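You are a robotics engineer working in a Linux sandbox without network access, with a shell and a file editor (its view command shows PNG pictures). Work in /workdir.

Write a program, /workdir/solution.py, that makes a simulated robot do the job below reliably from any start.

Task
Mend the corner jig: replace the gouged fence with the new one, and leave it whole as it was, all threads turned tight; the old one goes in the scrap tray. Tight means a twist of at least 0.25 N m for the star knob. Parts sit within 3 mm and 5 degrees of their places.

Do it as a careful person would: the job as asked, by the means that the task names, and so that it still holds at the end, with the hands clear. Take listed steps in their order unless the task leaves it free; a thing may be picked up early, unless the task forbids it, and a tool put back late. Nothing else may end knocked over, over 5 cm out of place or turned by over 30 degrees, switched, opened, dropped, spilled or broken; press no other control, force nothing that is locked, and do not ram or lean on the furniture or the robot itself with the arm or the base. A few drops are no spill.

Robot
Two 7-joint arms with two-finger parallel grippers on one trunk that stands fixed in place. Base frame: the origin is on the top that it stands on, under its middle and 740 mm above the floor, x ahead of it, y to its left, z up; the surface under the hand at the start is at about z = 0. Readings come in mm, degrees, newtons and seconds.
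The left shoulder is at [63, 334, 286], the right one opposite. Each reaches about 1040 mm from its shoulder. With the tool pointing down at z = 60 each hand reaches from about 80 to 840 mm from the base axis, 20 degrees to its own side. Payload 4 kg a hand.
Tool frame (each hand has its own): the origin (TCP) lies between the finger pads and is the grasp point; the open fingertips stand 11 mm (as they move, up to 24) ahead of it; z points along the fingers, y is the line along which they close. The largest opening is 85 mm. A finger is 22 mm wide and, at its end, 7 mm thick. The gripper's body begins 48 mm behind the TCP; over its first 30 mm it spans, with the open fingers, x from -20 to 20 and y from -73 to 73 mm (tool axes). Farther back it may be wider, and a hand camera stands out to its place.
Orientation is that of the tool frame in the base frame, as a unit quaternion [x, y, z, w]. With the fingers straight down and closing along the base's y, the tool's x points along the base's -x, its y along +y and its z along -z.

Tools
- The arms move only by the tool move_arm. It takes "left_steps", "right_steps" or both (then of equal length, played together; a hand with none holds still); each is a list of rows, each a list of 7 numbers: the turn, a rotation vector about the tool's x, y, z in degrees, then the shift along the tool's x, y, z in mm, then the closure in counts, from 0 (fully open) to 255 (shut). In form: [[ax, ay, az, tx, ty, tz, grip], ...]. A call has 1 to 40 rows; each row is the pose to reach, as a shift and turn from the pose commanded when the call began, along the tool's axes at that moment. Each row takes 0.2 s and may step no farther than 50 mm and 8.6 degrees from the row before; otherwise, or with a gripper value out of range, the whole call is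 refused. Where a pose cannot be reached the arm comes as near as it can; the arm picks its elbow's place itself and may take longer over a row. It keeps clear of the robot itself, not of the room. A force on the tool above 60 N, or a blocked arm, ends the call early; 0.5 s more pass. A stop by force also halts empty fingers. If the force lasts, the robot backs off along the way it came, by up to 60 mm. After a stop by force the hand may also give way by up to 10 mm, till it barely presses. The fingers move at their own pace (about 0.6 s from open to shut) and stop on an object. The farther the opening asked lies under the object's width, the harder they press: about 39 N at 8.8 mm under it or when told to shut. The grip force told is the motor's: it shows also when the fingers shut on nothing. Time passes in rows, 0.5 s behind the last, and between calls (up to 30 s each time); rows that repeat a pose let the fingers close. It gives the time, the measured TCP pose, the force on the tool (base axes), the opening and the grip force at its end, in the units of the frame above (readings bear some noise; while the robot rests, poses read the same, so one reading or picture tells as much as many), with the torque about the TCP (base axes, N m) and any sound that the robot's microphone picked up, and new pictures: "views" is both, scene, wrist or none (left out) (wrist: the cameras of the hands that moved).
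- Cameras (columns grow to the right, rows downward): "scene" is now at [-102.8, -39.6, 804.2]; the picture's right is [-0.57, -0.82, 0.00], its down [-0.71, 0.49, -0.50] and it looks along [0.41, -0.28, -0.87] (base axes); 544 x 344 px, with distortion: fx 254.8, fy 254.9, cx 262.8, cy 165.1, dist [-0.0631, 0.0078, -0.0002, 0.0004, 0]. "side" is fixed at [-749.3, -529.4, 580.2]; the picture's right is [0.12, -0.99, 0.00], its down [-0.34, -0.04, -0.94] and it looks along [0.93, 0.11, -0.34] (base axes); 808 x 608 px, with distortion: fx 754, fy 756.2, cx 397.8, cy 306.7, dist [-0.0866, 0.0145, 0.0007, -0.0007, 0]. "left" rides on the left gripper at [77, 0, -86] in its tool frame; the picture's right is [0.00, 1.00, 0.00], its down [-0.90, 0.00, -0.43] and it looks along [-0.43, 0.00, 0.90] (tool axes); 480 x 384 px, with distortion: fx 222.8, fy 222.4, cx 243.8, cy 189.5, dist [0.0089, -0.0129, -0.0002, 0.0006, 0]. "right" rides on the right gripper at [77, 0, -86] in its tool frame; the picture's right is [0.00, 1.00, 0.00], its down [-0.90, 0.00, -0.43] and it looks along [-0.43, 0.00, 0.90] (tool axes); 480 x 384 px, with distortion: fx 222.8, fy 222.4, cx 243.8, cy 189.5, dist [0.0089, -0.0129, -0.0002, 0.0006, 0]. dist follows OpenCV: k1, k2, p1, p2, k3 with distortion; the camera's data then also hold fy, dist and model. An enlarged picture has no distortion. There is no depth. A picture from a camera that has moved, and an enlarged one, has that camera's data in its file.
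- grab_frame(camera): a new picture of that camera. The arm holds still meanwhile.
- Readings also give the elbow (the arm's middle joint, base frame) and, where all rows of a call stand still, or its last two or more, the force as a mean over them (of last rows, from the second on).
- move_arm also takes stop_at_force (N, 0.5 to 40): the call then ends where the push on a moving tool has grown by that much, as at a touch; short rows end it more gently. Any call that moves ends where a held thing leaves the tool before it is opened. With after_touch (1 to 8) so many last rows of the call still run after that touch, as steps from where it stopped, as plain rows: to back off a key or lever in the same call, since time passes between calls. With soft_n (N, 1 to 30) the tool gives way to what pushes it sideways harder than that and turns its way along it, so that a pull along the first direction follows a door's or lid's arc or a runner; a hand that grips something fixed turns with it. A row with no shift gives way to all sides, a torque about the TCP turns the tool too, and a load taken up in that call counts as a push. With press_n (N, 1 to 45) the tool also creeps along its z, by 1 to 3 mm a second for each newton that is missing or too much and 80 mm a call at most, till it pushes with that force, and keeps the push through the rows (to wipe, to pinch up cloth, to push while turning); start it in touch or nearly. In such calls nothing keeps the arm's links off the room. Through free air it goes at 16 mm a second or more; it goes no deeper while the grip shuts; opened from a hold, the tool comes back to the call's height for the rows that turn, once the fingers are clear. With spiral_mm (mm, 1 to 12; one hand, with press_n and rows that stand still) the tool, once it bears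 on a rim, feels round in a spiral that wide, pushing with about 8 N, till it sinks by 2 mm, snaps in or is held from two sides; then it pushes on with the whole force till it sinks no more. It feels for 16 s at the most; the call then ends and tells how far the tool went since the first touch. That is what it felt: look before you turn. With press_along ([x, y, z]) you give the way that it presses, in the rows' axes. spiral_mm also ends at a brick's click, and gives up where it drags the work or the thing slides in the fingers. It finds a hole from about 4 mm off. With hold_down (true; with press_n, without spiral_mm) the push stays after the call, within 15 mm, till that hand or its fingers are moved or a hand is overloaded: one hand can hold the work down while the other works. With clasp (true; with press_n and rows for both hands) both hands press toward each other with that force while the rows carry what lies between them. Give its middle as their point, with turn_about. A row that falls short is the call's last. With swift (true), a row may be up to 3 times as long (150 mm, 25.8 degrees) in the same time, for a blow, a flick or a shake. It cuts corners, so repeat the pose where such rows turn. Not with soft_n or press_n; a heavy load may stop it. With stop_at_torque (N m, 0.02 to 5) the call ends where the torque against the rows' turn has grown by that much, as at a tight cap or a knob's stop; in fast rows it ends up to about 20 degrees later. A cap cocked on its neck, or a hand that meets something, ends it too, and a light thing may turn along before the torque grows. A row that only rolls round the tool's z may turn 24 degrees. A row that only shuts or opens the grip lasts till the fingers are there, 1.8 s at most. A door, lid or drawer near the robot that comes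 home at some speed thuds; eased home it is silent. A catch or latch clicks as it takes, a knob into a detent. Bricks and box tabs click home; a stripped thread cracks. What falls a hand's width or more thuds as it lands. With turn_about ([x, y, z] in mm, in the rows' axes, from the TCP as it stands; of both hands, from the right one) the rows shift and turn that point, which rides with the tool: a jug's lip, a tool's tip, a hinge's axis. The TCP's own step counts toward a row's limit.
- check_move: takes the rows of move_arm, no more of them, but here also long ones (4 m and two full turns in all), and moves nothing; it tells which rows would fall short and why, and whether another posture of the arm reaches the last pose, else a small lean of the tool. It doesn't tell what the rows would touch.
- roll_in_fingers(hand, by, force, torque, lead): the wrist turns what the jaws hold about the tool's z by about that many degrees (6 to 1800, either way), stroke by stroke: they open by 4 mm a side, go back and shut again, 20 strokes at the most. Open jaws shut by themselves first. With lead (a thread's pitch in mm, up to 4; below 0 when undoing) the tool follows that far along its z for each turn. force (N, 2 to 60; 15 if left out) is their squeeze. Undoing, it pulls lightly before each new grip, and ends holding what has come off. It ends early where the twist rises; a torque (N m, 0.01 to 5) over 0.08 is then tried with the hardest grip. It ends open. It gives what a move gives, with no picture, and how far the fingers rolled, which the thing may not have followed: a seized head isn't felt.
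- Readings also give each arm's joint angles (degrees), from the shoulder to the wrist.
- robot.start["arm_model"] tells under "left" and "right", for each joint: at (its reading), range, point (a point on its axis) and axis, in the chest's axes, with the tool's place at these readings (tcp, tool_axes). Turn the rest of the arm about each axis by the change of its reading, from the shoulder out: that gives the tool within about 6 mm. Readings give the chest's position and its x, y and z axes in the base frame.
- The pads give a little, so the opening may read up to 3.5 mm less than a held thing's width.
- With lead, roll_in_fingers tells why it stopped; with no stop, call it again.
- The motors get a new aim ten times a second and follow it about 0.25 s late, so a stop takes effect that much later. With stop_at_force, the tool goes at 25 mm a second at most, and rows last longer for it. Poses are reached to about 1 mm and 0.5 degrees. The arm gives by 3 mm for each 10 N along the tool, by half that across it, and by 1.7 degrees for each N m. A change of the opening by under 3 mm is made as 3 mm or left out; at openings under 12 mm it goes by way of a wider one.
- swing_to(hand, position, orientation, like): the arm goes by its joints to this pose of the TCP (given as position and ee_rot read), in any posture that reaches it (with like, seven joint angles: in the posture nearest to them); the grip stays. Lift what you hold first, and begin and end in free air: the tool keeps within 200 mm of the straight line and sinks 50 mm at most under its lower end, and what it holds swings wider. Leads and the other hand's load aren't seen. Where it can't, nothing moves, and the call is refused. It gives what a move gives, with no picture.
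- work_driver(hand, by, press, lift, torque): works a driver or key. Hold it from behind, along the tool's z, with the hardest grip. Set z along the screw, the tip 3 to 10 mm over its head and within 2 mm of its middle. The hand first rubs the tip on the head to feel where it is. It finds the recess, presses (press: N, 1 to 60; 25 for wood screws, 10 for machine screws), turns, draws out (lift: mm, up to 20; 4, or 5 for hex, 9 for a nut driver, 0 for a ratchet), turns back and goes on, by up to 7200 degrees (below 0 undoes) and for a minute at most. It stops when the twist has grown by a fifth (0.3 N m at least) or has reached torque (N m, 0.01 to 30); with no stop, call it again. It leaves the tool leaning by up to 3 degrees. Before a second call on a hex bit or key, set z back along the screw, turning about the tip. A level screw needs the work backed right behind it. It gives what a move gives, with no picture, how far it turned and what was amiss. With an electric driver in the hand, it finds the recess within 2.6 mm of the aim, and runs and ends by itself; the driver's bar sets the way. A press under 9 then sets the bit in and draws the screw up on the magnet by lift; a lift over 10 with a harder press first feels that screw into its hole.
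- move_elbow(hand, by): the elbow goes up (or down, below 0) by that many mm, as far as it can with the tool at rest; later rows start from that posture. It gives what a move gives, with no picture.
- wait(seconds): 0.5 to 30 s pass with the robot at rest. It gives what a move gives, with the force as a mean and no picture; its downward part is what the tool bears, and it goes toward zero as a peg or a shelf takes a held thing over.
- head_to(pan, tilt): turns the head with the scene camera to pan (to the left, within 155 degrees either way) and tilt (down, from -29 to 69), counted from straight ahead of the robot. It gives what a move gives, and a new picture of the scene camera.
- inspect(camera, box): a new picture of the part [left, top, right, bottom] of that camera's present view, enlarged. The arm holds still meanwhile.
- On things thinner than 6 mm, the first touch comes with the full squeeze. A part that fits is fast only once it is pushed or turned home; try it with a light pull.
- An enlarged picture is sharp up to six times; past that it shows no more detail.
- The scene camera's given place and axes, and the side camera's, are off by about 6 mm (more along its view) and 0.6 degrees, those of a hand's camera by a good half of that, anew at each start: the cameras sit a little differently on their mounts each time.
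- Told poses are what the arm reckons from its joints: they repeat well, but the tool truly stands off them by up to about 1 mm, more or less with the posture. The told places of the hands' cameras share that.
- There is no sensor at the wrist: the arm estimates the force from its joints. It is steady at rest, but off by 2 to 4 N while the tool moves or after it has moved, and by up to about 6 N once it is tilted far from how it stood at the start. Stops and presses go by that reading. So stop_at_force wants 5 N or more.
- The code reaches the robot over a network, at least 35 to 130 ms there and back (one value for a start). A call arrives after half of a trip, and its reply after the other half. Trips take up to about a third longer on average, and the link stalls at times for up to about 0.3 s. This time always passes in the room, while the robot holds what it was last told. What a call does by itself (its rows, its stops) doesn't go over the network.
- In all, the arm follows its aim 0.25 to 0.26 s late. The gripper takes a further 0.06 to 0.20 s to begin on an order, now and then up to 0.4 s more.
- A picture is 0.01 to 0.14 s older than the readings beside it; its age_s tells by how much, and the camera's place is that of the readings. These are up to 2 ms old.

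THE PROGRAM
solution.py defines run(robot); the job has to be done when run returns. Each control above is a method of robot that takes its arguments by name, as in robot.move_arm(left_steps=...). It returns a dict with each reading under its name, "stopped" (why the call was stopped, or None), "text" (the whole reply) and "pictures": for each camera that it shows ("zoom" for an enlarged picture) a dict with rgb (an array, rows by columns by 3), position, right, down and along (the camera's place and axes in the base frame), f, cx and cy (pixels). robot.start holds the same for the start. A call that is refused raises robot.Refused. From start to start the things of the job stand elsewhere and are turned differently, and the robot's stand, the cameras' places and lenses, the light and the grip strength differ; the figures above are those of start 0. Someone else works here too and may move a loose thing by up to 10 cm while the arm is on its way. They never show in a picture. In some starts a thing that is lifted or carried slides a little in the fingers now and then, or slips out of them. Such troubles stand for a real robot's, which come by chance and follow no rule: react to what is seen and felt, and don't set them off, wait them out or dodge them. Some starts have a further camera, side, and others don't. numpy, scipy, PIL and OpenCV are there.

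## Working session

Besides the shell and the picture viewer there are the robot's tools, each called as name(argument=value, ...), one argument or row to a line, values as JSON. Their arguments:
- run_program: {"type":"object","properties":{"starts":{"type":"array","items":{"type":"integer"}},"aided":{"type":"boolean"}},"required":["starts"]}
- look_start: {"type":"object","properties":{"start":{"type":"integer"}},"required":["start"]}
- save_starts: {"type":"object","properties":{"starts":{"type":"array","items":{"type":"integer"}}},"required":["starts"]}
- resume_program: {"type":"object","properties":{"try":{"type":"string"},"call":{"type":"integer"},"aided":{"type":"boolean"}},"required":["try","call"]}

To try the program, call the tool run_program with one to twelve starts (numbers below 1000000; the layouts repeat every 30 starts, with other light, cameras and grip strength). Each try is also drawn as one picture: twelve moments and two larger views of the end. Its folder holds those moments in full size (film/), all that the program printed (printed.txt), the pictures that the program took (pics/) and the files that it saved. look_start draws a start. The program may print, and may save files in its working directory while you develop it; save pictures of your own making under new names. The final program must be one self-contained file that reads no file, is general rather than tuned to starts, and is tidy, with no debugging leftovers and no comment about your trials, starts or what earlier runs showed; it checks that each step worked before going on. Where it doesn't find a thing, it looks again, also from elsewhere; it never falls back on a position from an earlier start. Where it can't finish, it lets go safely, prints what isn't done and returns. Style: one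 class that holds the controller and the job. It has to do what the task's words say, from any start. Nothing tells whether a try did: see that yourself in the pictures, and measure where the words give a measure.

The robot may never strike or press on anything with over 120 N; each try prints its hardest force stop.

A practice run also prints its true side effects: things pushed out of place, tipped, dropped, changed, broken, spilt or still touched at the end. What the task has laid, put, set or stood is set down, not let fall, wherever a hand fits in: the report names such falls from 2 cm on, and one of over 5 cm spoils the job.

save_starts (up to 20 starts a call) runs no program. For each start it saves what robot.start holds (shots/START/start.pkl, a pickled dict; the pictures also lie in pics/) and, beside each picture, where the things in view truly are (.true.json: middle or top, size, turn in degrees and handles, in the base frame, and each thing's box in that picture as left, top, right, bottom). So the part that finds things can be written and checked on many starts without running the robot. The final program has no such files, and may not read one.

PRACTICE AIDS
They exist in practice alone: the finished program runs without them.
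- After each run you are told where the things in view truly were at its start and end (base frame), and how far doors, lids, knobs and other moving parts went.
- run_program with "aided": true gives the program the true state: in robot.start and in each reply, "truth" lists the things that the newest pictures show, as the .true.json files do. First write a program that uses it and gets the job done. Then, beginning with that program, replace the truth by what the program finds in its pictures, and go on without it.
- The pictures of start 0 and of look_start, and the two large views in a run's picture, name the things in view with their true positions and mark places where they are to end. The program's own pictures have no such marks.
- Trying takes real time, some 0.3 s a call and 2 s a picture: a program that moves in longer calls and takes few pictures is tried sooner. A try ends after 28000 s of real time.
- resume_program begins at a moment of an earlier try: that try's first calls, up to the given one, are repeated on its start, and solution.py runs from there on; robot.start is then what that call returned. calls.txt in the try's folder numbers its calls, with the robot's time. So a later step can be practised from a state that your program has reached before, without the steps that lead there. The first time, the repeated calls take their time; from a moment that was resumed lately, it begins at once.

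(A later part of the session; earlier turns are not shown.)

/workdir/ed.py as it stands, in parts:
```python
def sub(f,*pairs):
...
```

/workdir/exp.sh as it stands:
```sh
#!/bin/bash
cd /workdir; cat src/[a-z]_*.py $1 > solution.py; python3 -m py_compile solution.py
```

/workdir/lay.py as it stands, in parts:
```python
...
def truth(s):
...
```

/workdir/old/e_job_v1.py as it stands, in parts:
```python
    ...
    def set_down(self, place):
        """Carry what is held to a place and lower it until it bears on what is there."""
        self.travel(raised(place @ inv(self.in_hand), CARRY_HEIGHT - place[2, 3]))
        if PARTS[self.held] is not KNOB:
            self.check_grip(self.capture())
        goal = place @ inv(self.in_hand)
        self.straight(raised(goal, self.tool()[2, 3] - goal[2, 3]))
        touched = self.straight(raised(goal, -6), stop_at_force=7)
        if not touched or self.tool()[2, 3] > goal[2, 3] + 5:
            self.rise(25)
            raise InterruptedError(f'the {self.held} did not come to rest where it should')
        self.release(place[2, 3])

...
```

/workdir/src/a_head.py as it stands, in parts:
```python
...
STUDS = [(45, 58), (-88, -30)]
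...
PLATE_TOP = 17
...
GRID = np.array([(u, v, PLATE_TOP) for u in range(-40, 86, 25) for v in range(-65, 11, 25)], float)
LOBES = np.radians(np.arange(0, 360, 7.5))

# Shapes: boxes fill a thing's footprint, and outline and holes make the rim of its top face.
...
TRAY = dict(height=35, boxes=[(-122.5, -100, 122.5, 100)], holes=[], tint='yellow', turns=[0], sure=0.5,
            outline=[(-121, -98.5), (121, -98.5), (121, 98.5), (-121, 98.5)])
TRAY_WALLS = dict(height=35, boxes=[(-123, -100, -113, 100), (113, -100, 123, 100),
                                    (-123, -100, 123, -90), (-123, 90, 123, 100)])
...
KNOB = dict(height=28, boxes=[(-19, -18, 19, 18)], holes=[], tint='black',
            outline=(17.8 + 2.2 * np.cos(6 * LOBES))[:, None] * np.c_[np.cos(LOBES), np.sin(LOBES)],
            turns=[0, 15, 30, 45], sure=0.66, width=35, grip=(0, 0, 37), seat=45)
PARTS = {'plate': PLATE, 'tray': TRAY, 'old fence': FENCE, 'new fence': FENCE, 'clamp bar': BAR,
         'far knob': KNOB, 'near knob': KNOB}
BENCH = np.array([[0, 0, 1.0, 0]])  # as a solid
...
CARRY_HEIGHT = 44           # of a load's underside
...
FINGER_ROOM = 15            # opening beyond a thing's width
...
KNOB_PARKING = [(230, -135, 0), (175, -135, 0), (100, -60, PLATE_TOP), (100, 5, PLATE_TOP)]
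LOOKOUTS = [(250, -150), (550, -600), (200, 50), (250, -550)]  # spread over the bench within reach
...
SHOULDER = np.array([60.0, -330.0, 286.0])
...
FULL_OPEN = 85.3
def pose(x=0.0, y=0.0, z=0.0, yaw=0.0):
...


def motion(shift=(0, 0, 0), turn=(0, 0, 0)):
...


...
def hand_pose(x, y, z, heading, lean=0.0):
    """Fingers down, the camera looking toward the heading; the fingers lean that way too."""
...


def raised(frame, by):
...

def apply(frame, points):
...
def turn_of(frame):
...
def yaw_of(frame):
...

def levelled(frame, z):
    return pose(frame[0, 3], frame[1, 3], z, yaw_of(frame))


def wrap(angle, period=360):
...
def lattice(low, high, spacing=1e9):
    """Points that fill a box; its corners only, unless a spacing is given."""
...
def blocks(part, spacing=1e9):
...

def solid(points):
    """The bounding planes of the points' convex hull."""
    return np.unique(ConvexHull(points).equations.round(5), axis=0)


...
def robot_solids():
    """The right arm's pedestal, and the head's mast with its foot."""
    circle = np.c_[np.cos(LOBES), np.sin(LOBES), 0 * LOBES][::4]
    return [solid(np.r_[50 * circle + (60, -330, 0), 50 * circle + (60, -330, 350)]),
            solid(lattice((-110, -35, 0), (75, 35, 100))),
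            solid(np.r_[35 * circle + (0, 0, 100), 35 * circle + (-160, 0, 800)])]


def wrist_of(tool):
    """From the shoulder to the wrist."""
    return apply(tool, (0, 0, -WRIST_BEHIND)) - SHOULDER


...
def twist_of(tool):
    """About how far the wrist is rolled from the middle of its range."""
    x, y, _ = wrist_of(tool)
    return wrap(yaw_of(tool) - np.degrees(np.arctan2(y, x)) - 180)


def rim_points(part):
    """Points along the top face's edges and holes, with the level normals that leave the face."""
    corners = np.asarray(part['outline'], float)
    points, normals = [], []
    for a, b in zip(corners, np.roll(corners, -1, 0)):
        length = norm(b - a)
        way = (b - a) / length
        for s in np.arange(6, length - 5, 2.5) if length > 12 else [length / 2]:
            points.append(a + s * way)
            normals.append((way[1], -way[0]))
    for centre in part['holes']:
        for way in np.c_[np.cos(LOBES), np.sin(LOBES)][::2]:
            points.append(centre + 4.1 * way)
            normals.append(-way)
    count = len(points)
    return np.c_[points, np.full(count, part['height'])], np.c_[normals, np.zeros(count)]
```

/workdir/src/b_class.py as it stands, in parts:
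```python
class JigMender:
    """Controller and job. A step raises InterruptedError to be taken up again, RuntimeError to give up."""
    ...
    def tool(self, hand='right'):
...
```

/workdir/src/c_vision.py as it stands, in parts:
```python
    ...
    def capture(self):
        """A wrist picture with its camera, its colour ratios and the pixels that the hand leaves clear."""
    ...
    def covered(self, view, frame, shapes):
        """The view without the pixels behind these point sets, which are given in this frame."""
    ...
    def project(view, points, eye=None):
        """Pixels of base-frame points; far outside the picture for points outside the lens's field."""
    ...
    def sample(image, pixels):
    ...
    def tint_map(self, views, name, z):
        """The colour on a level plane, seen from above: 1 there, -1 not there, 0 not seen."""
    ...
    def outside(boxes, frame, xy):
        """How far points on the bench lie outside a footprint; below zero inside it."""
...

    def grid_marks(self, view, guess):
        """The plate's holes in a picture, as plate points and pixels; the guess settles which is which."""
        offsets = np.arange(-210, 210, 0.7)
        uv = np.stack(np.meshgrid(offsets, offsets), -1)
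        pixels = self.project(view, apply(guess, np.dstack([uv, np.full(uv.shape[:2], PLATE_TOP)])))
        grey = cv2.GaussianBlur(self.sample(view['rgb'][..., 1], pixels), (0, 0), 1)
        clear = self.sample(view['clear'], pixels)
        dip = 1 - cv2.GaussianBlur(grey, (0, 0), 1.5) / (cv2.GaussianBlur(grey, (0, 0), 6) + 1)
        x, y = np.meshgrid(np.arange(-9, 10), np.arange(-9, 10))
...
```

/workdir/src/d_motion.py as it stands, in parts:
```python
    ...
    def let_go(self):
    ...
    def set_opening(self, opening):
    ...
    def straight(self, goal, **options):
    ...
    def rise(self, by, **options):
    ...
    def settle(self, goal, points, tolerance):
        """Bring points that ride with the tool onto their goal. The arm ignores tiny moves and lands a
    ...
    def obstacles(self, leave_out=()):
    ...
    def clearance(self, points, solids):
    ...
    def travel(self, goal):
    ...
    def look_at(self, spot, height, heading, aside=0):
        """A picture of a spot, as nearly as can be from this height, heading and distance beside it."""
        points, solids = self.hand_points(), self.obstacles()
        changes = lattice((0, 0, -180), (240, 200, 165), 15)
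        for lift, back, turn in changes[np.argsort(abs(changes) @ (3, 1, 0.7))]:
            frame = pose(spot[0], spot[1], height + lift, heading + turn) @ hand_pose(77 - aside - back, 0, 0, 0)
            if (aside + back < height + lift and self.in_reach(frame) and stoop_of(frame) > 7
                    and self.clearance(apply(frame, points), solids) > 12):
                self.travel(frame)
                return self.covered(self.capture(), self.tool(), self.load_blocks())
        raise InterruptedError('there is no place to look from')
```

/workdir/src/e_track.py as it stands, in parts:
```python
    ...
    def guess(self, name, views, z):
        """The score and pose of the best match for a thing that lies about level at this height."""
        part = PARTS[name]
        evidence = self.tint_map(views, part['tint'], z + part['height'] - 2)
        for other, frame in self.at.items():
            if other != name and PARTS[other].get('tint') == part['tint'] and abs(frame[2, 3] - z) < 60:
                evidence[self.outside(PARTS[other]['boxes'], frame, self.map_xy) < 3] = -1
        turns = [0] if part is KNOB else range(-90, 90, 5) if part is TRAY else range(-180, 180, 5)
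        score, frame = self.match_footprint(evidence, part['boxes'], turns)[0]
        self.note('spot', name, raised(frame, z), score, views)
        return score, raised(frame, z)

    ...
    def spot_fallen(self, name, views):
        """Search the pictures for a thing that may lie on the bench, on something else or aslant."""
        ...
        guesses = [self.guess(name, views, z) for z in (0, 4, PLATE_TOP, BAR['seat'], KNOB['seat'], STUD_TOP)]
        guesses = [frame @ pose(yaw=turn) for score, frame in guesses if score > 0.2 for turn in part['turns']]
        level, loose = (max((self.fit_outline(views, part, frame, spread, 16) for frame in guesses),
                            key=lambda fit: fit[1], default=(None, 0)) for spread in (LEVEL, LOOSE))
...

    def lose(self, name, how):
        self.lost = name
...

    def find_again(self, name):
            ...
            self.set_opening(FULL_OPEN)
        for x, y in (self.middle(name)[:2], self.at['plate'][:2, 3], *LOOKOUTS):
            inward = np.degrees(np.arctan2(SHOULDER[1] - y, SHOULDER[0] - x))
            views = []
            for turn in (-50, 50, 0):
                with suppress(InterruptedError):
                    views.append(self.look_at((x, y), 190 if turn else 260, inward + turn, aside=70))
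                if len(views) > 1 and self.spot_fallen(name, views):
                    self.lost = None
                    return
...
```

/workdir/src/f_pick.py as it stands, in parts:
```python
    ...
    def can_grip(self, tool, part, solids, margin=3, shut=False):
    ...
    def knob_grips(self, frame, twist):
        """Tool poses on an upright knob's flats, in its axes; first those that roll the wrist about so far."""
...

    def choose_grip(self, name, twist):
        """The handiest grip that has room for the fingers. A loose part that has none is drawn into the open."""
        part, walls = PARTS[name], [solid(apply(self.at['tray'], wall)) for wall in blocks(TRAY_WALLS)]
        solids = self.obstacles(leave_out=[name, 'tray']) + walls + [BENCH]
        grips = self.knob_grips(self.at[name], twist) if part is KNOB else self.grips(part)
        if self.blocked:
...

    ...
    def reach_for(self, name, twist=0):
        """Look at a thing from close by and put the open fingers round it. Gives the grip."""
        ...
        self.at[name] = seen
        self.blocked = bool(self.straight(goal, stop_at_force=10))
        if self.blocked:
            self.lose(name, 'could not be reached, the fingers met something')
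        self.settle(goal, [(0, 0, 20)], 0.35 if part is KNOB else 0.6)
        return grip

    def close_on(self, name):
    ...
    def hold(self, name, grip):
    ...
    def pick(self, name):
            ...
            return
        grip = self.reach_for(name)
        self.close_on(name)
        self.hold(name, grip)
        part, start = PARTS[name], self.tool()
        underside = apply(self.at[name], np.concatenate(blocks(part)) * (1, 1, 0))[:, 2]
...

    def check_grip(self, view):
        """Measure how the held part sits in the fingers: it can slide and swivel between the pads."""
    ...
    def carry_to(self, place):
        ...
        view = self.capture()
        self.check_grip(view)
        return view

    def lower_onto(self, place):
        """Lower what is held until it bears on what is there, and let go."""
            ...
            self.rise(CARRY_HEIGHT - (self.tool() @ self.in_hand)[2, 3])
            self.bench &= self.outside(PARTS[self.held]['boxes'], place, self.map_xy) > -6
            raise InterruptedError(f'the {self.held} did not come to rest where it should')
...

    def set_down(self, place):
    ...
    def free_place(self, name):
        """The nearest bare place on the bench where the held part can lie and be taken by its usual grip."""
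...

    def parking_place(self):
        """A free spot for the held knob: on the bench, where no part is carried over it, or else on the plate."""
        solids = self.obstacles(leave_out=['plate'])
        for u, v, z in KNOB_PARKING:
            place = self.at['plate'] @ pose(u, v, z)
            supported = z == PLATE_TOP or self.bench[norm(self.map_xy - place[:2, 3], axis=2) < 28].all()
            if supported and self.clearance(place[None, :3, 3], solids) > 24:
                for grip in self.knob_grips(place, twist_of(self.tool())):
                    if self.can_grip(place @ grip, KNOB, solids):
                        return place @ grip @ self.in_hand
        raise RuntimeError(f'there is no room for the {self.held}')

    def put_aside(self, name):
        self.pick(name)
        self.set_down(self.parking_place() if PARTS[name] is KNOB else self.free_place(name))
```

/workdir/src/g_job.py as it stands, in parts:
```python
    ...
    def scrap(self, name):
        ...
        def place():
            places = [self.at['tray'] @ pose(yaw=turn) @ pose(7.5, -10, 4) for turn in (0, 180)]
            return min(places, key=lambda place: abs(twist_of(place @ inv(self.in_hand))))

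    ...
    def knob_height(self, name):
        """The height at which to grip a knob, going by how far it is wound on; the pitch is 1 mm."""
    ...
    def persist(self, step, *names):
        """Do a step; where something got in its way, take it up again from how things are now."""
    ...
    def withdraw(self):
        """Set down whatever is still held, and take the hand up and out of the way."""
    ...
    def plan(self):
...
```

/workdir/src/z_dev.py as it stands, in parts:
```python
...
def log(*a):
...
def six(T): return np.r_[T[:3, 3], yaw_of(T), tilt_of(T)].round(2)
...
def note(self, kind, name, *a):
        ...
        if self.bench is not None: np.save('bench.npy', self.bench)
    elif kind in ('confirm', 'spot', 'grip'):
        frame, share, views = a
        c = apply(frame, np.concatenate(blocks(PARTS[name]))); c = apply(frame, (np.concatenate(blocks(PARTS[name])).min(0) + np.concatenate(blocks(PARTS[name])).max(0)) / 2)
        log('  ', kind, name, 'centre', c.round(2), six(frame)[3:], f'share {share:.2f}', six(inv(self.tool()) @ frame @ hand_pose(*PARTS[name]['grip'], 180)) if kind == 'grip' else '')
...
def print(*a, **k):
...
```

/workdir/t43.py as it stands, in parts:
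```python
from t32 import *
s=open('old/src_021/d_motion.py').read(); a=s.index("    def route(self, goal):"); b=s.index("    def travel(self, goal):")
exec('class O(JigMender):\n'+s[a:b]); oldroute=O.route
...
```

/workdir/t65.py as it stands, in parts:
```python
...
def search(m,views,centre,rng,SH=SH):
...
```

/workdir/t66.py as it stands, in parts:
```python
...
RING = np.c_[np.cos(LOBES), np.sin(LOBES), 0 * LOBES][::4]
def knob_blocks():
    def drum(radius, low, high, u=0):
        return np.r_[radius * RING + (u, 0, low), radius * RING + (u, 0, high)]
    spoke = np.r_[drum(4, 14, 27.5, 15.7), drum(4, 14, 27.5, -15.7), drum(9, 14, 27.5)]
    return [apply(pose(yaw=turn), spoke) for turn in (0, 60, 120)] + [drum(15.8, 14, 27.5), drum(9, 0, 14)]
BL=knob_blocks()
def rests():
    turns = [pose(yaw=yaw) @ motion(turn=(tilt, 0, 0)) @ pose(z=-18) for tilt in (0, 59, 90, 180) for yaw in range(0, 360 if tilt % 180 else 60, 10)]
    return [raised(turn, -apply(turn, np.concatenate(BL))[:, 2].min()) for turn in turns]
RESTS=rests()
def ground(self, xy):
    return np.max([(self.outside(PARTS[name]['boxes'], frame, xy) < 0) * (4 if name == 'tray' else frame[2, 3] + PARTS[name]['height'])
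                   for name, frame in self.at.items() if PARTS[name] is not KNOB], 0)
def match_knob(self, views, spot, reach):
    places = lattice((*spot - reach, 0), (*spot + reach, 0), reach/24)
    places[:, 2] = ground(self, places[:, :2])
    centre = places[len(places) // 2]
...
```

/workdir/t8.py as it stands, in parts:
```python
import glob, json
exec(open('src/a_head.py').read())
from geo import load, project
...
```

```bash
cd /workdir && cat > p70.py <<'EOF'
from ed import sub
sub('a_head.py',
"""LOBES = np.radians(np.arange(0, 360, 7.5))
""",
"""ANGLES = np.radians(np.arange(0, 360, 7.5))
CIRCLE = np.c_[np.cos(ANGLES), np.sin(ANGLES), 0 * ANGLES]
""",
"""TRAY_WALLS = dict(""", """TRAY_FLOOR = dict(TRAY, height=4)
TRAY_WALLS = dict(""",
"""            outline=(17.8 + 2.2 * np.cos(6 * LOBES))[:, None] * np.c_[np.cos(LOBES), np.sin(LOBES)],
            turns=[0, 15, 30, 45], sure=0.66, width=35, grip=(0, 0, 37), seat=45)
""",
"""            outline=(17.8 + 2.2 * np.cos(6 * ANGLES))[:, None] * CIRCLE[:, :2],
            turns=[0, 15, 30, 45], sure=0.66, width=35, grip=(0, 0, 37), seat=45)
TIPPED_KNOB = dict(KNOB, width=40)
KNOB_TILTS = (0, 60, 90, 180)  # upright, on its boss and two lobes, on its rim, upside down
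""",
"""def solid(points):""",
'''def knob_blocks():
    """The star's three spokes, its core and the boss under it."""
    def drum(radius, u=0, low=14, high=27.5):
        return np.r_[radius * CIRCLE[::4] + (u, 0, low), radius * CIRCLE[::4] + (u, 0, high)]

    spoke = np.r_[drum(4, -15.7), drum(9), drum(4, 15.7)]
    return [apply(pose(yaw=turn), spoke) for turn in (0, 60, 120)] + [drum(15.8), drum(9, low=0, high=14)]


def resting(turn):
    """The pose of a knob that is turned like this and lies with its middle over the origin."""
    frame = turn @ pose(z=-18)
    return raised(frame, -apply(frame, np.concatenate(knob_blocks()))[:, 2].min())


def solid(points):''',
"""    circle = np.c_[np.cos(LOBES), np.sin(LOBES), 0 * LOBES][::4]
""", """    circle = CIRCLE[::4]
""",
"np.c_[np.cos(LOBES), np.sin(LOBES)][::2]", "CIRCLE[::2, :2]",
"""def levelled(frame, z):""",
'''def slant_of(frame):
    """How far the z axis is off the vertical, up or down."""
    return np.degrees(np.arccos(min(abs(frame[2, 2]), 1)))


def levelled(frame, z):''',
"""def wrist_of(tool):""",
'''def bearing_of(spot):
    """The heading from the shoulder to a spot."""
    return np.degrees(np.arctan2(spot[1] - SHOULDER[1], spot[0] - SHOULDER[0]))


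def wrist_of(tool):''',
"""    x, y, _ = wrist_of(tool)
    return wrap(yaw_of(tool) - np.degrees(np.arctan2(y, x)) - 180)
""", """    return wrap(yaw_of(tool) - bearing_of(SHOULDER + wrist_of(tool)) - 180)
""")

sub('c_vision.py',
"""    def grid_marks(self, view, guess):""",
'''    def ground(self, name, xy):
        """How high a knob would stand at these places: on the bench, on a thing or on a stud."""
        parts = dict(PARTS, tray=TRAY_FLOOR)
        tops = [(self.outside(parts[other]['boxes'], frame, xy) < 0) * (frame[2, 3] + parts[other]['height'])
                for other, frame in self.at.items() if parts[other] is not KNOB]
        on_stud = self.outside([(u, v, u, v) for u, v in STUDS], self.at['plate'], xy) < 3
        return np.where(on_stud, self.knob_height(name) - KNOB['grip'][2], np.max(tops, 0))

    def match_knob(self, name, views, spot):
        """The score (1 at best) and pose of a knob that rests near a spot in any way, by its dark outline.

        The directions in which a picture gets lighter are summed as they flow out of the drawn shape.
        """
        places = lattice((*spot - 22, 0), (*spot + 22, 0), 1)
        places[:, 2] = self.ground(name, places[:, :2])
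        centre, body = places[len(places) // 2], knob_blocks()
        rests = [resting(pose(yaw=yaw) @ motion(turn=(tilt, 0, 0)))
                 for tilt in KNOB_TILTS for yaw in range(0, 360 if tilt % 180 else 60, 10)]
        scores = np.zeros((len(rests), len(places)))
        for view in views:
            middle = self.project(view, centre + (0, 0, 16))
            window = middle + np.stack(np.meshgrid(*[np.arange(-160, 160) / 2] * 2), -1)
            light = np.log(self.sample(view['rgb'].max(2), window) + 4)
            down, right = np.gradient(cv2.GaussianBlur(light, (0, 0), 1.2) - cv2.GaussianBlur(light, (0, 0), 4))
            weight = self.sample(view['clear'], window) / np.sqrt(down ** 2 + right ** 2 + 1e-4)
            outflow = np.gradient(right * weight, axis=1) + np.gradient(down * weight, axis=0)
            pixels = 2 * (self.project(view, places[None] + (0, 0, 16)) - middle) + 160
            for score, rest in zip(scores, rests):
                frame, shape = pose(*centre) @ rest, np.zeros((180, 180), np.float32)
                brass = [8.3 * CIRCLE] if apply(inv(frame), view['eye'][:3, 3])[2] < 0 else []
                for count, points in enumerate(body + brass):
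                    corners = 2 * (self.project(view, apply(frame, points)) - middle) + 90
                    cv2.fillConvexPoly(shape, cv2.convexHull(np.int32(16 * corners)), int(count < len(body)), shift=4)
                shape /= 0.85 * cv2.morphologyEx(shape, cv2.MORPH_GRADIENT, np.ones((2, 2))).sum() + 1
                score += self.sample(cv2.filter2D(outflow, -1, shape, borderType=cv2.BORDER_CONSTANT), pixels)[0]
        rest, place = np.unravel_index(scores.argmax(), scores.shape)
        return scores.max() / max(len(views), 2), pose(*places[place]) @ rests[rest]

    def grid_marks(self, view, guess):''')

sub('d_motion.py',
"""        raise InterruptedError('there is no place to look from')
""",
'''        raise InterruptedError('there is no place to look from')

    def look_round(self, spot, stations):
        """Pictures of a spot from these heights and sides, one by one, as far as the hand can get there."""
        for height, side in stations:
            with suppress(InterruptedError):
                yield self.look_at(spot, height, bearing_of(spot) + 180 + side, aside=70)
''')

sub('e_track.py',
"        turns = [0] if part is KNOB else range(-90, 90, 5) if part is TRAY else range(-180, 180, 5)\n",
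"        turns = range(-90, 90, 5) if part is TRAY else range(-180, 180, 5)\n",
"""        guesses = [frame @ pose(yaw=turn) for score, frame in guesses if score > 0.2 for turn in part['turns']]
""", """        guesses = [frame for score, frame in guesses if score > 0.2]
""",
"""    def lose(self, name, how):""",
'''    def spot_knob(self, name, views):
        """Search the pictures' dark patches for a knob, which may have tipped over; make sure from close by."""
        def masked(views):
            other = self.at['far knob' if name == 'near knob' else 'near knob']
            return [self.covered(view, other, blocks(KNOB)) for view in views]

        views = masked(views)
        dark = self.tint_map(views, 'black', 22)
        patches = ndimage.gaussian_filter(dark, 3) - 0.5 * ndimage.gaussian_filter(dark, 9)
        peaks = patches == ndimage.maximum_filter(patches, 13)
        spots = self.map_xy[peaks][np.argsort(-patches[peaks])[:7]]
        far, frame = max((self.match_knob(name, views, spot) for spot in spots), key=lambda match: match[0])
        x, y, z = apply(frame, (0, 0, 18))
        self.note('match', name, frame, far, views)
        if far < 0.28:
            return False
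        views = masked(self.look_round((x, y), [(z + 65, side) for side in (0, 90, -90)]))
        close, frame = self.match_knob(name, views, np.array([x, y]))
        self.note('match', name, frame, close, views)
        if far + close > 0.6:
            self.at[name] = frame
        return far + close > 0.6

    def lose(self, name, how):''',
"""        for x, y in (self.middle(name)[:2], self.at['plate'][:2, 3], *LOOKOUTS):
            inward = np.degrees(np.arctan2(SHOULDER[1] - y, SHOULDER[0] - x))
            views = []
            for turn in (-50, 50, 0):
                with suppress(InterruptedError):
                    views.append(self.look_at((x, y), 190 if turn else 260, inward + turn, aside=70))
                if len(views) > 1 and self.spot_fallen(name, views):
""",
"""        search = self.spot_knob if PARTS[name] is KNOB else self.spot_fallen
        for spot in (self.middle(name), self.at['plate'][:3, 3], *LOOKOUTS):
            views = []
            for view in self.look_round(spot, [(190, -50), (190, 50), (260, 0)]):
                views.append(view)
                if len(views) > 1 and search(name, views):
""")

sub('f_pick.py',
"""    def choose_grip(self, name, twist):""",
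'''    def surroundings(self, name):
        """What the hand has to keep clear of when it takes a thing, which may lie in the tray."""
        tray = [solid(apply(self.at['tray'], block)) for block in blocks(TRAY_WALLS) + blocks(TRAY_FLOOR)]
        return self.obstacles(leave_out=[name, 'tray']) + tray + [BENCH]

    def choose_grip(self, name, twist):''',
"""        part, walls = PARTS[name], [solid(apply(self.at['tray'], wall)) for wall in blocks(TRAY_WALLS)]
        solids = self.obstacles(leave_out=[name, 'tray']) + walls + [BENCH]
""", """        part, solids = PARTS[name], self.surroundings(name)
""",
"""        self.blocked = bool(self.straight(goal, stop_at_force=10))
        if self.blocked:
            self.lose(name, 'could not be reached, the fingers met something')
        self.settle(goal, [(0, 0, 20)], 0.35 if part is KNOB else 0.6)
        return grip
""",
"""        self.go_down_to(name, goal)
        self.settle(goal, [(0, 0, 20)], 0.35 if part is KNOB else 0.6)
        return grip

    def go_down_to(self, name, goal):
        self.blocked = bool(self.straight(goal, stop_at_force=10))
        if self.blocked:
            self.lose(name, 'could not be reached, the fingers met something')
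""",
"""            return
        grip = self.reach_for(name)
        self.close_on(name)
""",
"""            return
        if PARTS[name] is KNOB and self.at[name][2, 2] < 0.9:
            self.turn_over(name)
        grip = self.reach_for(name)
        self.close_on(name)
""",
"""        self.check_grip(view)
        return view
""",
"""        if PARTS[self.held] is not KNOB:
            self.check_grip(view)
        return view
""",
"self.outside(PARTS[self.held]['boxes'], place, self.map_xy) > -6", "self.outside(PARTS[self.held]['boxes'], levelled(place, 0), self.map_xy) > -6",
'''    def parking_place(self):
        """A free spot for the held knob: on the bench, where no part is carried over it, or else on the plate."""
        solids = self.obstacles(leave_out=['plate'])
        for u, v, z in KNOB_PARKING:
            place = self.at['plate'] @ pose(u, v, z)
            supported = z == PLATE_TOP or self.bench[norm(self.map_xy - place[:2, 3], axis=2) < 28].all()
            if supported and self.clearance(place[None, :3, 3], solids) > 24:
                for grip in self.knob_grips(place, twist_of(self.tool())):
                    if self.can_grip(place @ grip, KNOB, solids):
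                        return place @ grip @ self.in_hand
        raise RuntimeError(f'there is no room for the {self.held}')
''',
'''    def parking_spots(self, name):
        """Free spots for a knob: on the bench, where no part is carried over it, or else on the plate."""
        solids = self.obstacles(leave_out=['plate', name])
        for u, v, z in KNOB_PARKING:
            spot = self.at['plate'] @ pose(u, v, z)
            supported = z == PLATE_TOP or self.bench[norm(self.map_xy - spot[:2, 3], axis=2) < 28].all()
            if supported and self.clearance(spot[None, :3, 3], solids) > 24:
                yield spot

    def parking_place(self, name):
        solids = self.obstacles(leave_out=['plate'])
        for spot in self.parking_spots(name):
            for grip in self.knob_grips(spot, twist_of(self.tool())):
                if self.can_grip(spot @ grip, KNOB, solids):
                    return spot @ grip @ self.in_hand
        raise RuntimeError(f'there is no room for the {name}')
''',
"""        self.set_down(self.parking_place() if PARTS[name] is KNOB else self.free_place(name))
""",
'''        self.set_down(self.parking_place(name) if PARTS[name] is KNOB else self.free_place(name))

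    def plan_turn(self, name):
        """A grip on two lobes of a tipped knob, and places where that grip leaves it as nearly upright as can be."""
        solids, spots = self.surroundings(name), list(self.parking_spots(name))
        grips = [(lean, pose(z=19) @ hand_pose(0, 0, 0, heading, lean) @ pose(side, 0, depth - 23))
                 for side, depth in ((0, 9), (0, 4), (5, 4), (-5, 4))
                 for lean in sorted(range(-180, 181, 15), key=lambda lean: abs(abs(lean) - 30))
                 for heading in range(30, 360, 60)]
        grips = [(lean, grip) for lean, grip in grips if (self.at[name] @ grip)[2, 2] < -0.7
                 and self.can_grip(self.at[name] @ grip, TIPPED_KNOB, solids, 1)]
        if self.blocked:
            self.chance.shuffle(grips)
        for tilt in KNOB_TILTS:
            for lean, grip in grips:
                hands = [(spot, hand_pose(0, 0, 0, bearing_of(spot[:, 3]) + side, lean - tilt * np.sign(lean)))
                         for spot in spots for side in (90, -90, 120, -120, 60, -60)]
                places = [pose(*spot[:3, 3]) @ resting(hand @ pose(*grip[:3, 3] @ grip[:3, :3]) @ inv(grip))
                          for spot, hand in hands if hand[2, 2] < -0.49]
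                places = [place for place in places if self.can_grip(place @ grip, TIPPED_KNOB, solids, 1)]
                if places:
                    return grip, places
        raise RuntimeError(f'the {name} has tipped over where the fingers cannot get at it')

    def turn_over(self, name):
        """Take a tipped knob, swing the hand and set it down again; then it has to be looked at anew."""
        start = self.at[name]
        grip, places = self.plan_turn(name)
        self.note('turn', six(start), six(start @ grip), six(places[0]), six(places[0] @ grip), len(places))
        self.opening = TIPPED_KNOB['width'] + FINGER_ROOM
        self.travel(raised(start @ grip, CARRY_HEIGHT))
        self.go_down_to(name, start @ grip)
        self.close_on(name)
        self.hold(name, grip)
        self.rise(CARRY_HEIGHT, stop_at_force=14)
        for place in [*places[:4], start]:
            with suppress(InterruptedError):
                self.travel(raised(place @ grip, CARRY_HEIGHT))
                self.lower_onto(place)
            if not self.held:
                self.lose(name, 'had tipped over')
        raise RuntimeError(f'the {name} could not be set down')
''')
sub('g_job.py', "pose(7.5, -10, 4)", "pose(7.5, -10, TRAY_FLOOR['height'])")
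sub('z_dev.py', "elif kind in ('confirm', 'spot', 'grip'):\n        frame, share, views = a\n", "elif kind in ('confirm', 'spot', 'grip', 'match'):\n        frame, share, views = a\n        if not views: return\n")
EOF
cat ed.py; python3 p70.py && ./build.sh && python3 lint.py; awk 'length>120' src/[a-y]*.py; cat e15.py
```

```text
def sub(f,*pairs):
    s=open('/workdir/src/'+f).read()
    for a,b in zip(pairs[::2],pairs[1::2]):
        assert s.count(a)==1,(f,a,s.count(a))
        s=s.replace(a,b)
    open('/workdir/src/'+f,'w').write(s)
1488 solution.py
unused slant_of
unused resume
unused __getattr__
unused traceback
match_knob {'score'}
import os
def drop_on_way(self, goal):
    corners = self.route(goal)
    frames = [frame for a, b in zip(corners, corners[1:]) if norm(a - b) > 0.1 for frame in self.arc(a, b, 30)]
    k = int(self.dice.uniform(0.15, 1.0) * len(frames))
    self.follow(frames[:max(k - 4, 0)])
    back = inv(self.tool()); part = frames[max(k - 4, 0):k + 2]
    wide = int(255 * (1 - (PARTS[self.held]['width'] + 8) / FULL_OPEN))
    rows = [[*turn_of(back @ f).tolist(), *(back @ f)[:3, 3].tolist(), wide if i >= len(part) - 3 else 255] for i, f in enumerate(part)]
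    log('DROP', self.held, k, len(frames))
    self.state = self.robot.move_arm(right_steps=rows + rows[-1:] * 2)
    self.opening = PARTS[self.held]['width'] + 8
    return self.let_go()
def run(robot):
    spy = Spy(robot); m = JigMender(spy); spy.m = m
    m.dice = np.random.default_rng(int(os.getpid()) + int(time.time()))
    for step in m.plan()[:3]: m.persist(*step[1:])
    for name in ('far knob', 'near knob'):
        m.lost = None
        m.persist(m.unscrew, name)
        for trip in range(4):
            if trip % 2 == 0: goal = raised(m.parking_place() @ inv(m.in_hand), CARRY_HEIGHT)
            else:
                goal = levelled(m.seat(name), OVER_STUDS) @ m.knob_grips(m.seat(name), 100)[0]
            drop_on_way(m, goal); m.lost = name
            m.note('step', 'dropped')
            m.rise(max(0, 115 - m.tool()[2, 3])); m.set_opening(FULL_OPEN)
            x, y = m.middle(name)[:2]
            inward = np.degrees(np.arctan2(SHOULDER[1] - y, SHOULDER[0] - x)); views = []
            for turn in (-50, 50, 0):
                with suppress(InterruptedError):
                    views.append(m.look_at((x, y), 190 if turn else 260, inward + turn, aside=70))
            knobs = spy.truth.get('star knob', [])
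            mine = min(knobs, key=lambda k: np.hypot(k[0] - x, k[1] - y))
            local = apply(inv(m.at['plate']), mine[:3]).round(0)
            print('RESULT', name, trip, mine, 'plate', local, 'call', spy.n)
            pickle.dump((views, mine, {k: v for k, v in m.__dict__.items() if k not in ('robot', 'state', 'map_xy', 'bench', 'plan')}), open(f'drop_{name[0]}{trip}.pkl', 'wb'))
            if mine[4] > 8 or not m.spot_fallen(name, views):
                m.at[name] = pose(mine[0], mine[1], mine[2] - 14); break
            m.lost = None
            try: m.pick(name)
            except (InterruptedError, RuntimeError) as e: print('pick failed', e); break
            if trip == 3: m.put_aside(name)
            elif trip % 2 == 0: m.carry_to(m.parking_place())
            else: m.travel(goal)
    m.held = None; m.rise(60)
```

```bash
cd /workdir && cat > p71.py <<'EOF'
from ed import sub
sub('a_head.py',
'''def slant_of(frame):
    """How far the z axis is off the vertical, up or down."""
    return np.degrees(np.arccos(min(abs(frame[2, 2]), 1)))


''', '',
"    frame = turn @ pose(z=-18)\n", "    frame = motion(turn=turn_of(turn)) @ pose(z=-18)\n")
sub('c_vision.py',
"The score (1 at best) and pose of a knob that rests near a spot in any way, by its dark outline.",
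"The score (1 a picture at best) and pose of a knob that rests near a spot in any way, by its outline.",
"            for score, rest in zip(scores, rests):\n", "            for k, rest in enumerate(rests):\n",
"                score += self.sample(", "                scores[k] += self.sample(",
"scores.max() / max(len(views), 2), pose", "scores.max(), pose")
sub('e_track.py',
"""        far, frame = max(""", """        score, frame = max(""",
"""        x, y, z = apply(frame, (0, 0, 18))
        self.note('match', name, frame, far, views)
        if far < 0.28:
            return False
        views = masked(self.look_round((x, y), [(z + 65, side) for side in (0, 90, -90)]))
        close, frame = self.match_knob(name, views, np.array([x, y]))
        self.note('match', name, frame, close, views)
        if far + close > 0.6:
            self.at[name] = frame
        return far + close > 0.6
""",
"""        self.note('match', name, frame, score, views)
        if score < 1.05:
            return False
        spot = apply(frame, (0, 0, 18))
        views = masked(self.look_round(spot, [(spot[2] + 65, side) for side in (0, 90, -90)]))
        score, frame = self.match_knob(name, views, spot[:2])
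        self.note('match', name, frame, score, views)
        if score > 0.7:
            self.at[name] = frame
        return score > 0.7
""")
sub('f_pick.py', "resting(hand @ pose(*grip[:3, 3] @ grip[:3, :3]) @ inv(grip))", "resting(hand @ inv(grip))")
EOF
python3 p71.py && cat > e18.py <<'EOF'
import os
def run(robot):
    spy = Spy(robot); m = JigMender(spy); spy.m = m
    dice = np.random.default_rng(int(os.getpid()) + int(time.time()))
    for step in m.plan()[:3]: m.persist(*step[1:])
    name = 'far knob'
    m.persist(m.unscrew, name)
    try:
        for trip in range(3):
            u, v = [(dice.uniform(-30, 100), dice.uniform(-60, 10)), (dice.uniform(40, 260), dice.uniform(-135, -95))][int(dice.integers(2))]
            x, y, _ = apply(m.at['plate'], (u, v, 0))
            m.persist(m.travel, hand_pose(x, y, 105, bearing_of((x, y)) + 180 + dice.choice([-90, 90]), dice.choice([-1, 1]) * dice.uniform(15, 35)))
            m.lost = m.let_go(); m.set_opening(FULL_OPEN)
            m.note('step', 'dropped')
            n = spy.n; m.rise(115 - m.tool()[2, 3]); m.capture()
            print('DROPPED', spy.truth.get('star knob'), 'call', n)
            m.persist(m.pick, name)
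            print('PICKED after', spy.n - n, 'calls')
    except RuntimeError as e:
        print('FAILED', e)
    m.withdraw()
EOF
./exp.sh e18.py
```

```text
(no output)
```

run_program(
  starts=[0,2,5,10],
  aided=true,
)

```text
start 0: the program ran to its end; ended at 645 s after 273 calls; force stops 0; side effects: none; picture: runs/035_start0/film.png
truly, at the start (base frame, mm): new fence middle [188.0, -196.0, 9.0], turned 3.0 degrees; clamp bar middle [356.0, -367.0, 40.0], turned -45.0 degrees; star knob middle [434.0, -379.0, 59.0], turned -45.0 degrees; star knob middle [278.0, -347.0, 59.0], turned -45.0 degrees; gouged fence middle [358.0, -381.0, 26.0], turned -45.0 degrees; scrap tray top [573.0, -572.0, 4.0], turned -45.0 degrees; jig plate middle [361.0, -388.0, 26.0], turned -45.0 degrees; scrap tray middle [573.0, -572.0, 18.0], turned -45.0 degrees; jig leaflet middle [641.0, -261.0, 133.0], turned -29.0 degrees
truly, at the end (base frame, mm): new fence middle [188.0, -196.0, 9.0], turned 3.0 degrees; clamp bar middle [356.0, -366.0, 40.0], turned -45.0 degrees; star knob middle [341.0, -533.0, 17.0], turned 5.0 degrees; star knob middle [278.0, -347.0, 59.0], turned -45.0 degrees; gouged fence middle [358.0, -381.0, 26.0], turned -45.0 degrees; scrap tray top [574.0, -572.0, 4.0], turned -45.0 degrees; jig plate middle [361.0, -388.0, 26.0], turned -45.0 degrees; scrap tray middle [574.0, -572.0, 18.0], turned -45.0 degrees; jig leaflet middle [641.0, -261.0, 133.0], turned -29.0 degrees
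DROPPED [(412.0, -676.0, 14.0, 118.0, 180), (278.0, -347.0, 59.0, -45.0, 0)] call 128
the far knob had tipped over; trying again
the far knob had tipped over; trying again
PICKED after 73 calls
DROPPED [(341.0, -533.0, 17.0, 5.0, 90), (278.0, -347.0, 59.0, -45.0, 0)] call 203
FAILED the far knob is not to be seen

start 2: the program ran to its end; ended at 421 s after 180 calls; force stops 0; side effects: none; picture: runs/035_start2/film.png
truly, at the start (base frame, mm): new fence middle [188.0, -44.0, 9.0], turned 138.0 degrees; clamp bar middle [356.0, -367.0, 40.0], turned -45.0 degrees; star knob middle [434.0, -379.0, 59.0], turned -45.0 degrees; star knob middle [278.0, -347.0, 59.0], turned -45.0 degrees; gouged fence middle [358.0, -381.0, 26.0], turned -45.0 degrees; scrap tray top [573.0, -572.0, 4.0], turned -45.0 degrees; jig leaflet middle [535.0, -111.0, 133.0], turned -46.0 degrees; jig plate middle [361.0, -388.0, 26.0], turned -45.0 degrees; scrap tray middle [573.0, -572.0, 18.0], turned -45.0 degrees
truly, at the end (base frame, mm): new fence middle [188.0, -44.0, 9.0], turned 138.0 degrees; clamp bar middle [356.0, -366.0, 40.0], turned -45.0 degrees; star knob middle [159.0, -430.0, 14.0], turned 125.0 degrees; star knob middle [278.0, -347.0, 59.0], turned -45.0 degrees; gouged fence middle [358.0, -381.0, 26.0], turned -45.0 degrees; scrap tray top [573.0, -572.0, 4.0], turned -45.0 degrees; jig plate middle [361.0, -388.0, 26.0], turned -45.0 degrees; scrap tray middle [573.0, -572.0, 18.0], turned -45.0 degrees
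DROPPED [(159.0, -430.0, 14.0, 125.0, 180), (278.0, -347.0, 59.0, -45.0, 0)] call 133
FAILED the far knob is not to be seen

start 5: the program ran to its end; ended at 575 s after 235 calls; force stops 0; side effects: none; picture: runs/035_start5/film.png
truly, at the start (base frame, mm): new fence middle [230.0, -112.0, 9.0], turned -102.0 degrees; clamp bar middle [391.0, -402.0, 40.0], turned -45.0 degrees; star knob middle [469.0, -414.0, 59.0], turned -45.0 degrees; star knob middle [313.0, -383.0, 59.0], turned -45.0 degrees; gouged fence middle [393.0, -417.0, 26.0], turned -45.0 degrees; scrap tray top [609.0, -608.0, 4.0], turned -45.0 degrees; jig plate middle [397.0, -424.0, 26.0], turned -45.0 degrees; jig leaflet middle [611.0, -296.0, 133.0], turned -42.0 degrees; scrap tray middle [609.0, -608.0, 18.0], turned -45.0 degrees
truly, at the end (base frame, mm): new fence middle [230.0, -112.0, 9.0], turned -102.0 degrees; clamp bar middle [391.0, -401.0, 40.0], turned -45.0 degrees; star knob middle [366.0, -538.0, 16.0], turned 161.0 degrees; star knob middle [313.0, -382.0, 59.0], turned -45.0 degrees; gouged fence middle [393.0, -416.0, 26.0], turned -45.0 degrees; scrap tray top [609.0, -608.0, 4.0], turned -45.0 degrees; jig plate middle [397.0, -423.0, 26.0], turned -45.0 degrees; scrap tray middle [609.0, -608.0, 18.0], turned -45.0 degrees; jig leaflet middle [611.0, -296.0, 133.0], turned -42.0 degrees
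DROPPED [(351.0, -549.0, 15.0, 167.0, 58), (313.0, -382.0, 59.0, -45.0, 0)] call 128
the far knob had tipped over; trying again
PICKED after 50 calls
DROPPED [(366.0, -538.0, 16.0, 161.0, 52), (313.0, -382.0, 59.0, -45.0, 0)] call 180
FAILED the far knob is not to be seen

start 10: the program ran to its end; ended at 640 s after 316 calls; force stops 0; side effects: none; picture: runs/035_start10/film.png
truly, at the start (base frame, mm): new fence middle [186.0, -195.0, 9.0], turned -85.0 degrees; clamp bar middle [356.0, -367.0, 40.0], turned -45.0 degrees; star knob middle [434.0, -379.0, 59.0], turned -45.0 degrees; star knob middle [278.0, -347.0, 59.0], turned -45.0 degrees; gouged fence middle [358.0, -381.0, 26.0], turned -45.0 degrees; scrap tray top [573.0, -572.0, 4.0], turned -45.0 degrees; jig plate middle [361.0, -388.0, 26.0], turned -45.0 degrees; jig leaflet middle [614.0, -271.0, 133.0], turned -41.0 degrees; scrap tray middle [573.0, -572.0, 18.0], turned -45.0 degrees
truly, at the end (base frame, mm): new fence middle [186.0, -195.0, 9.0], turned -85.0 degrees; clamp bar middle [356.0, -366.0, 40.0], turned -45.0 degrees; star knob middle [429.0, -646.0, 14.0], turned -45.0 degrees; star knob middle [278.0, -347.0, 59.0], turned -45.0 degrees; gouged fence middle [358.0, -381.0, 26.0], turned -45.0 degrees; scrap tray top [573.0, -572.0, 4.0], turned -45.0 degrees; scrap tray middle [573.0, -572.0, 18.0], turned -45.0 degrees; jig plate middle [361.0, -388.0, 26.0], turned -45.0 degrees; jig leaflet middle [614.0, -271.0, 133.0], turned -41.0 degrees
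DROPPED [(398.0, -685.0, 14.0, -178.0, 180), (278.0, -347.0, 59.0, -45.0, 0)] call 131
the far knob had tipped over; trying again
the far knob had tipped over; trying again
PICKED after 73 calls
DROPPED [(283.0, -571.0, 14.0, -28.0, 180), (278.0, -347.0, 59.0, -45.0, 0)] call 206
the far knob had tipped over; trying again
the far knob had tipped over; trying again
PICKED after 75 calls
DROPPED [(385.0, -594.0, 14.0, -23.0, 0), (278.0, -347.0, 59.0, -45.0, 0)] call 283
PICKED after 25 calls
```

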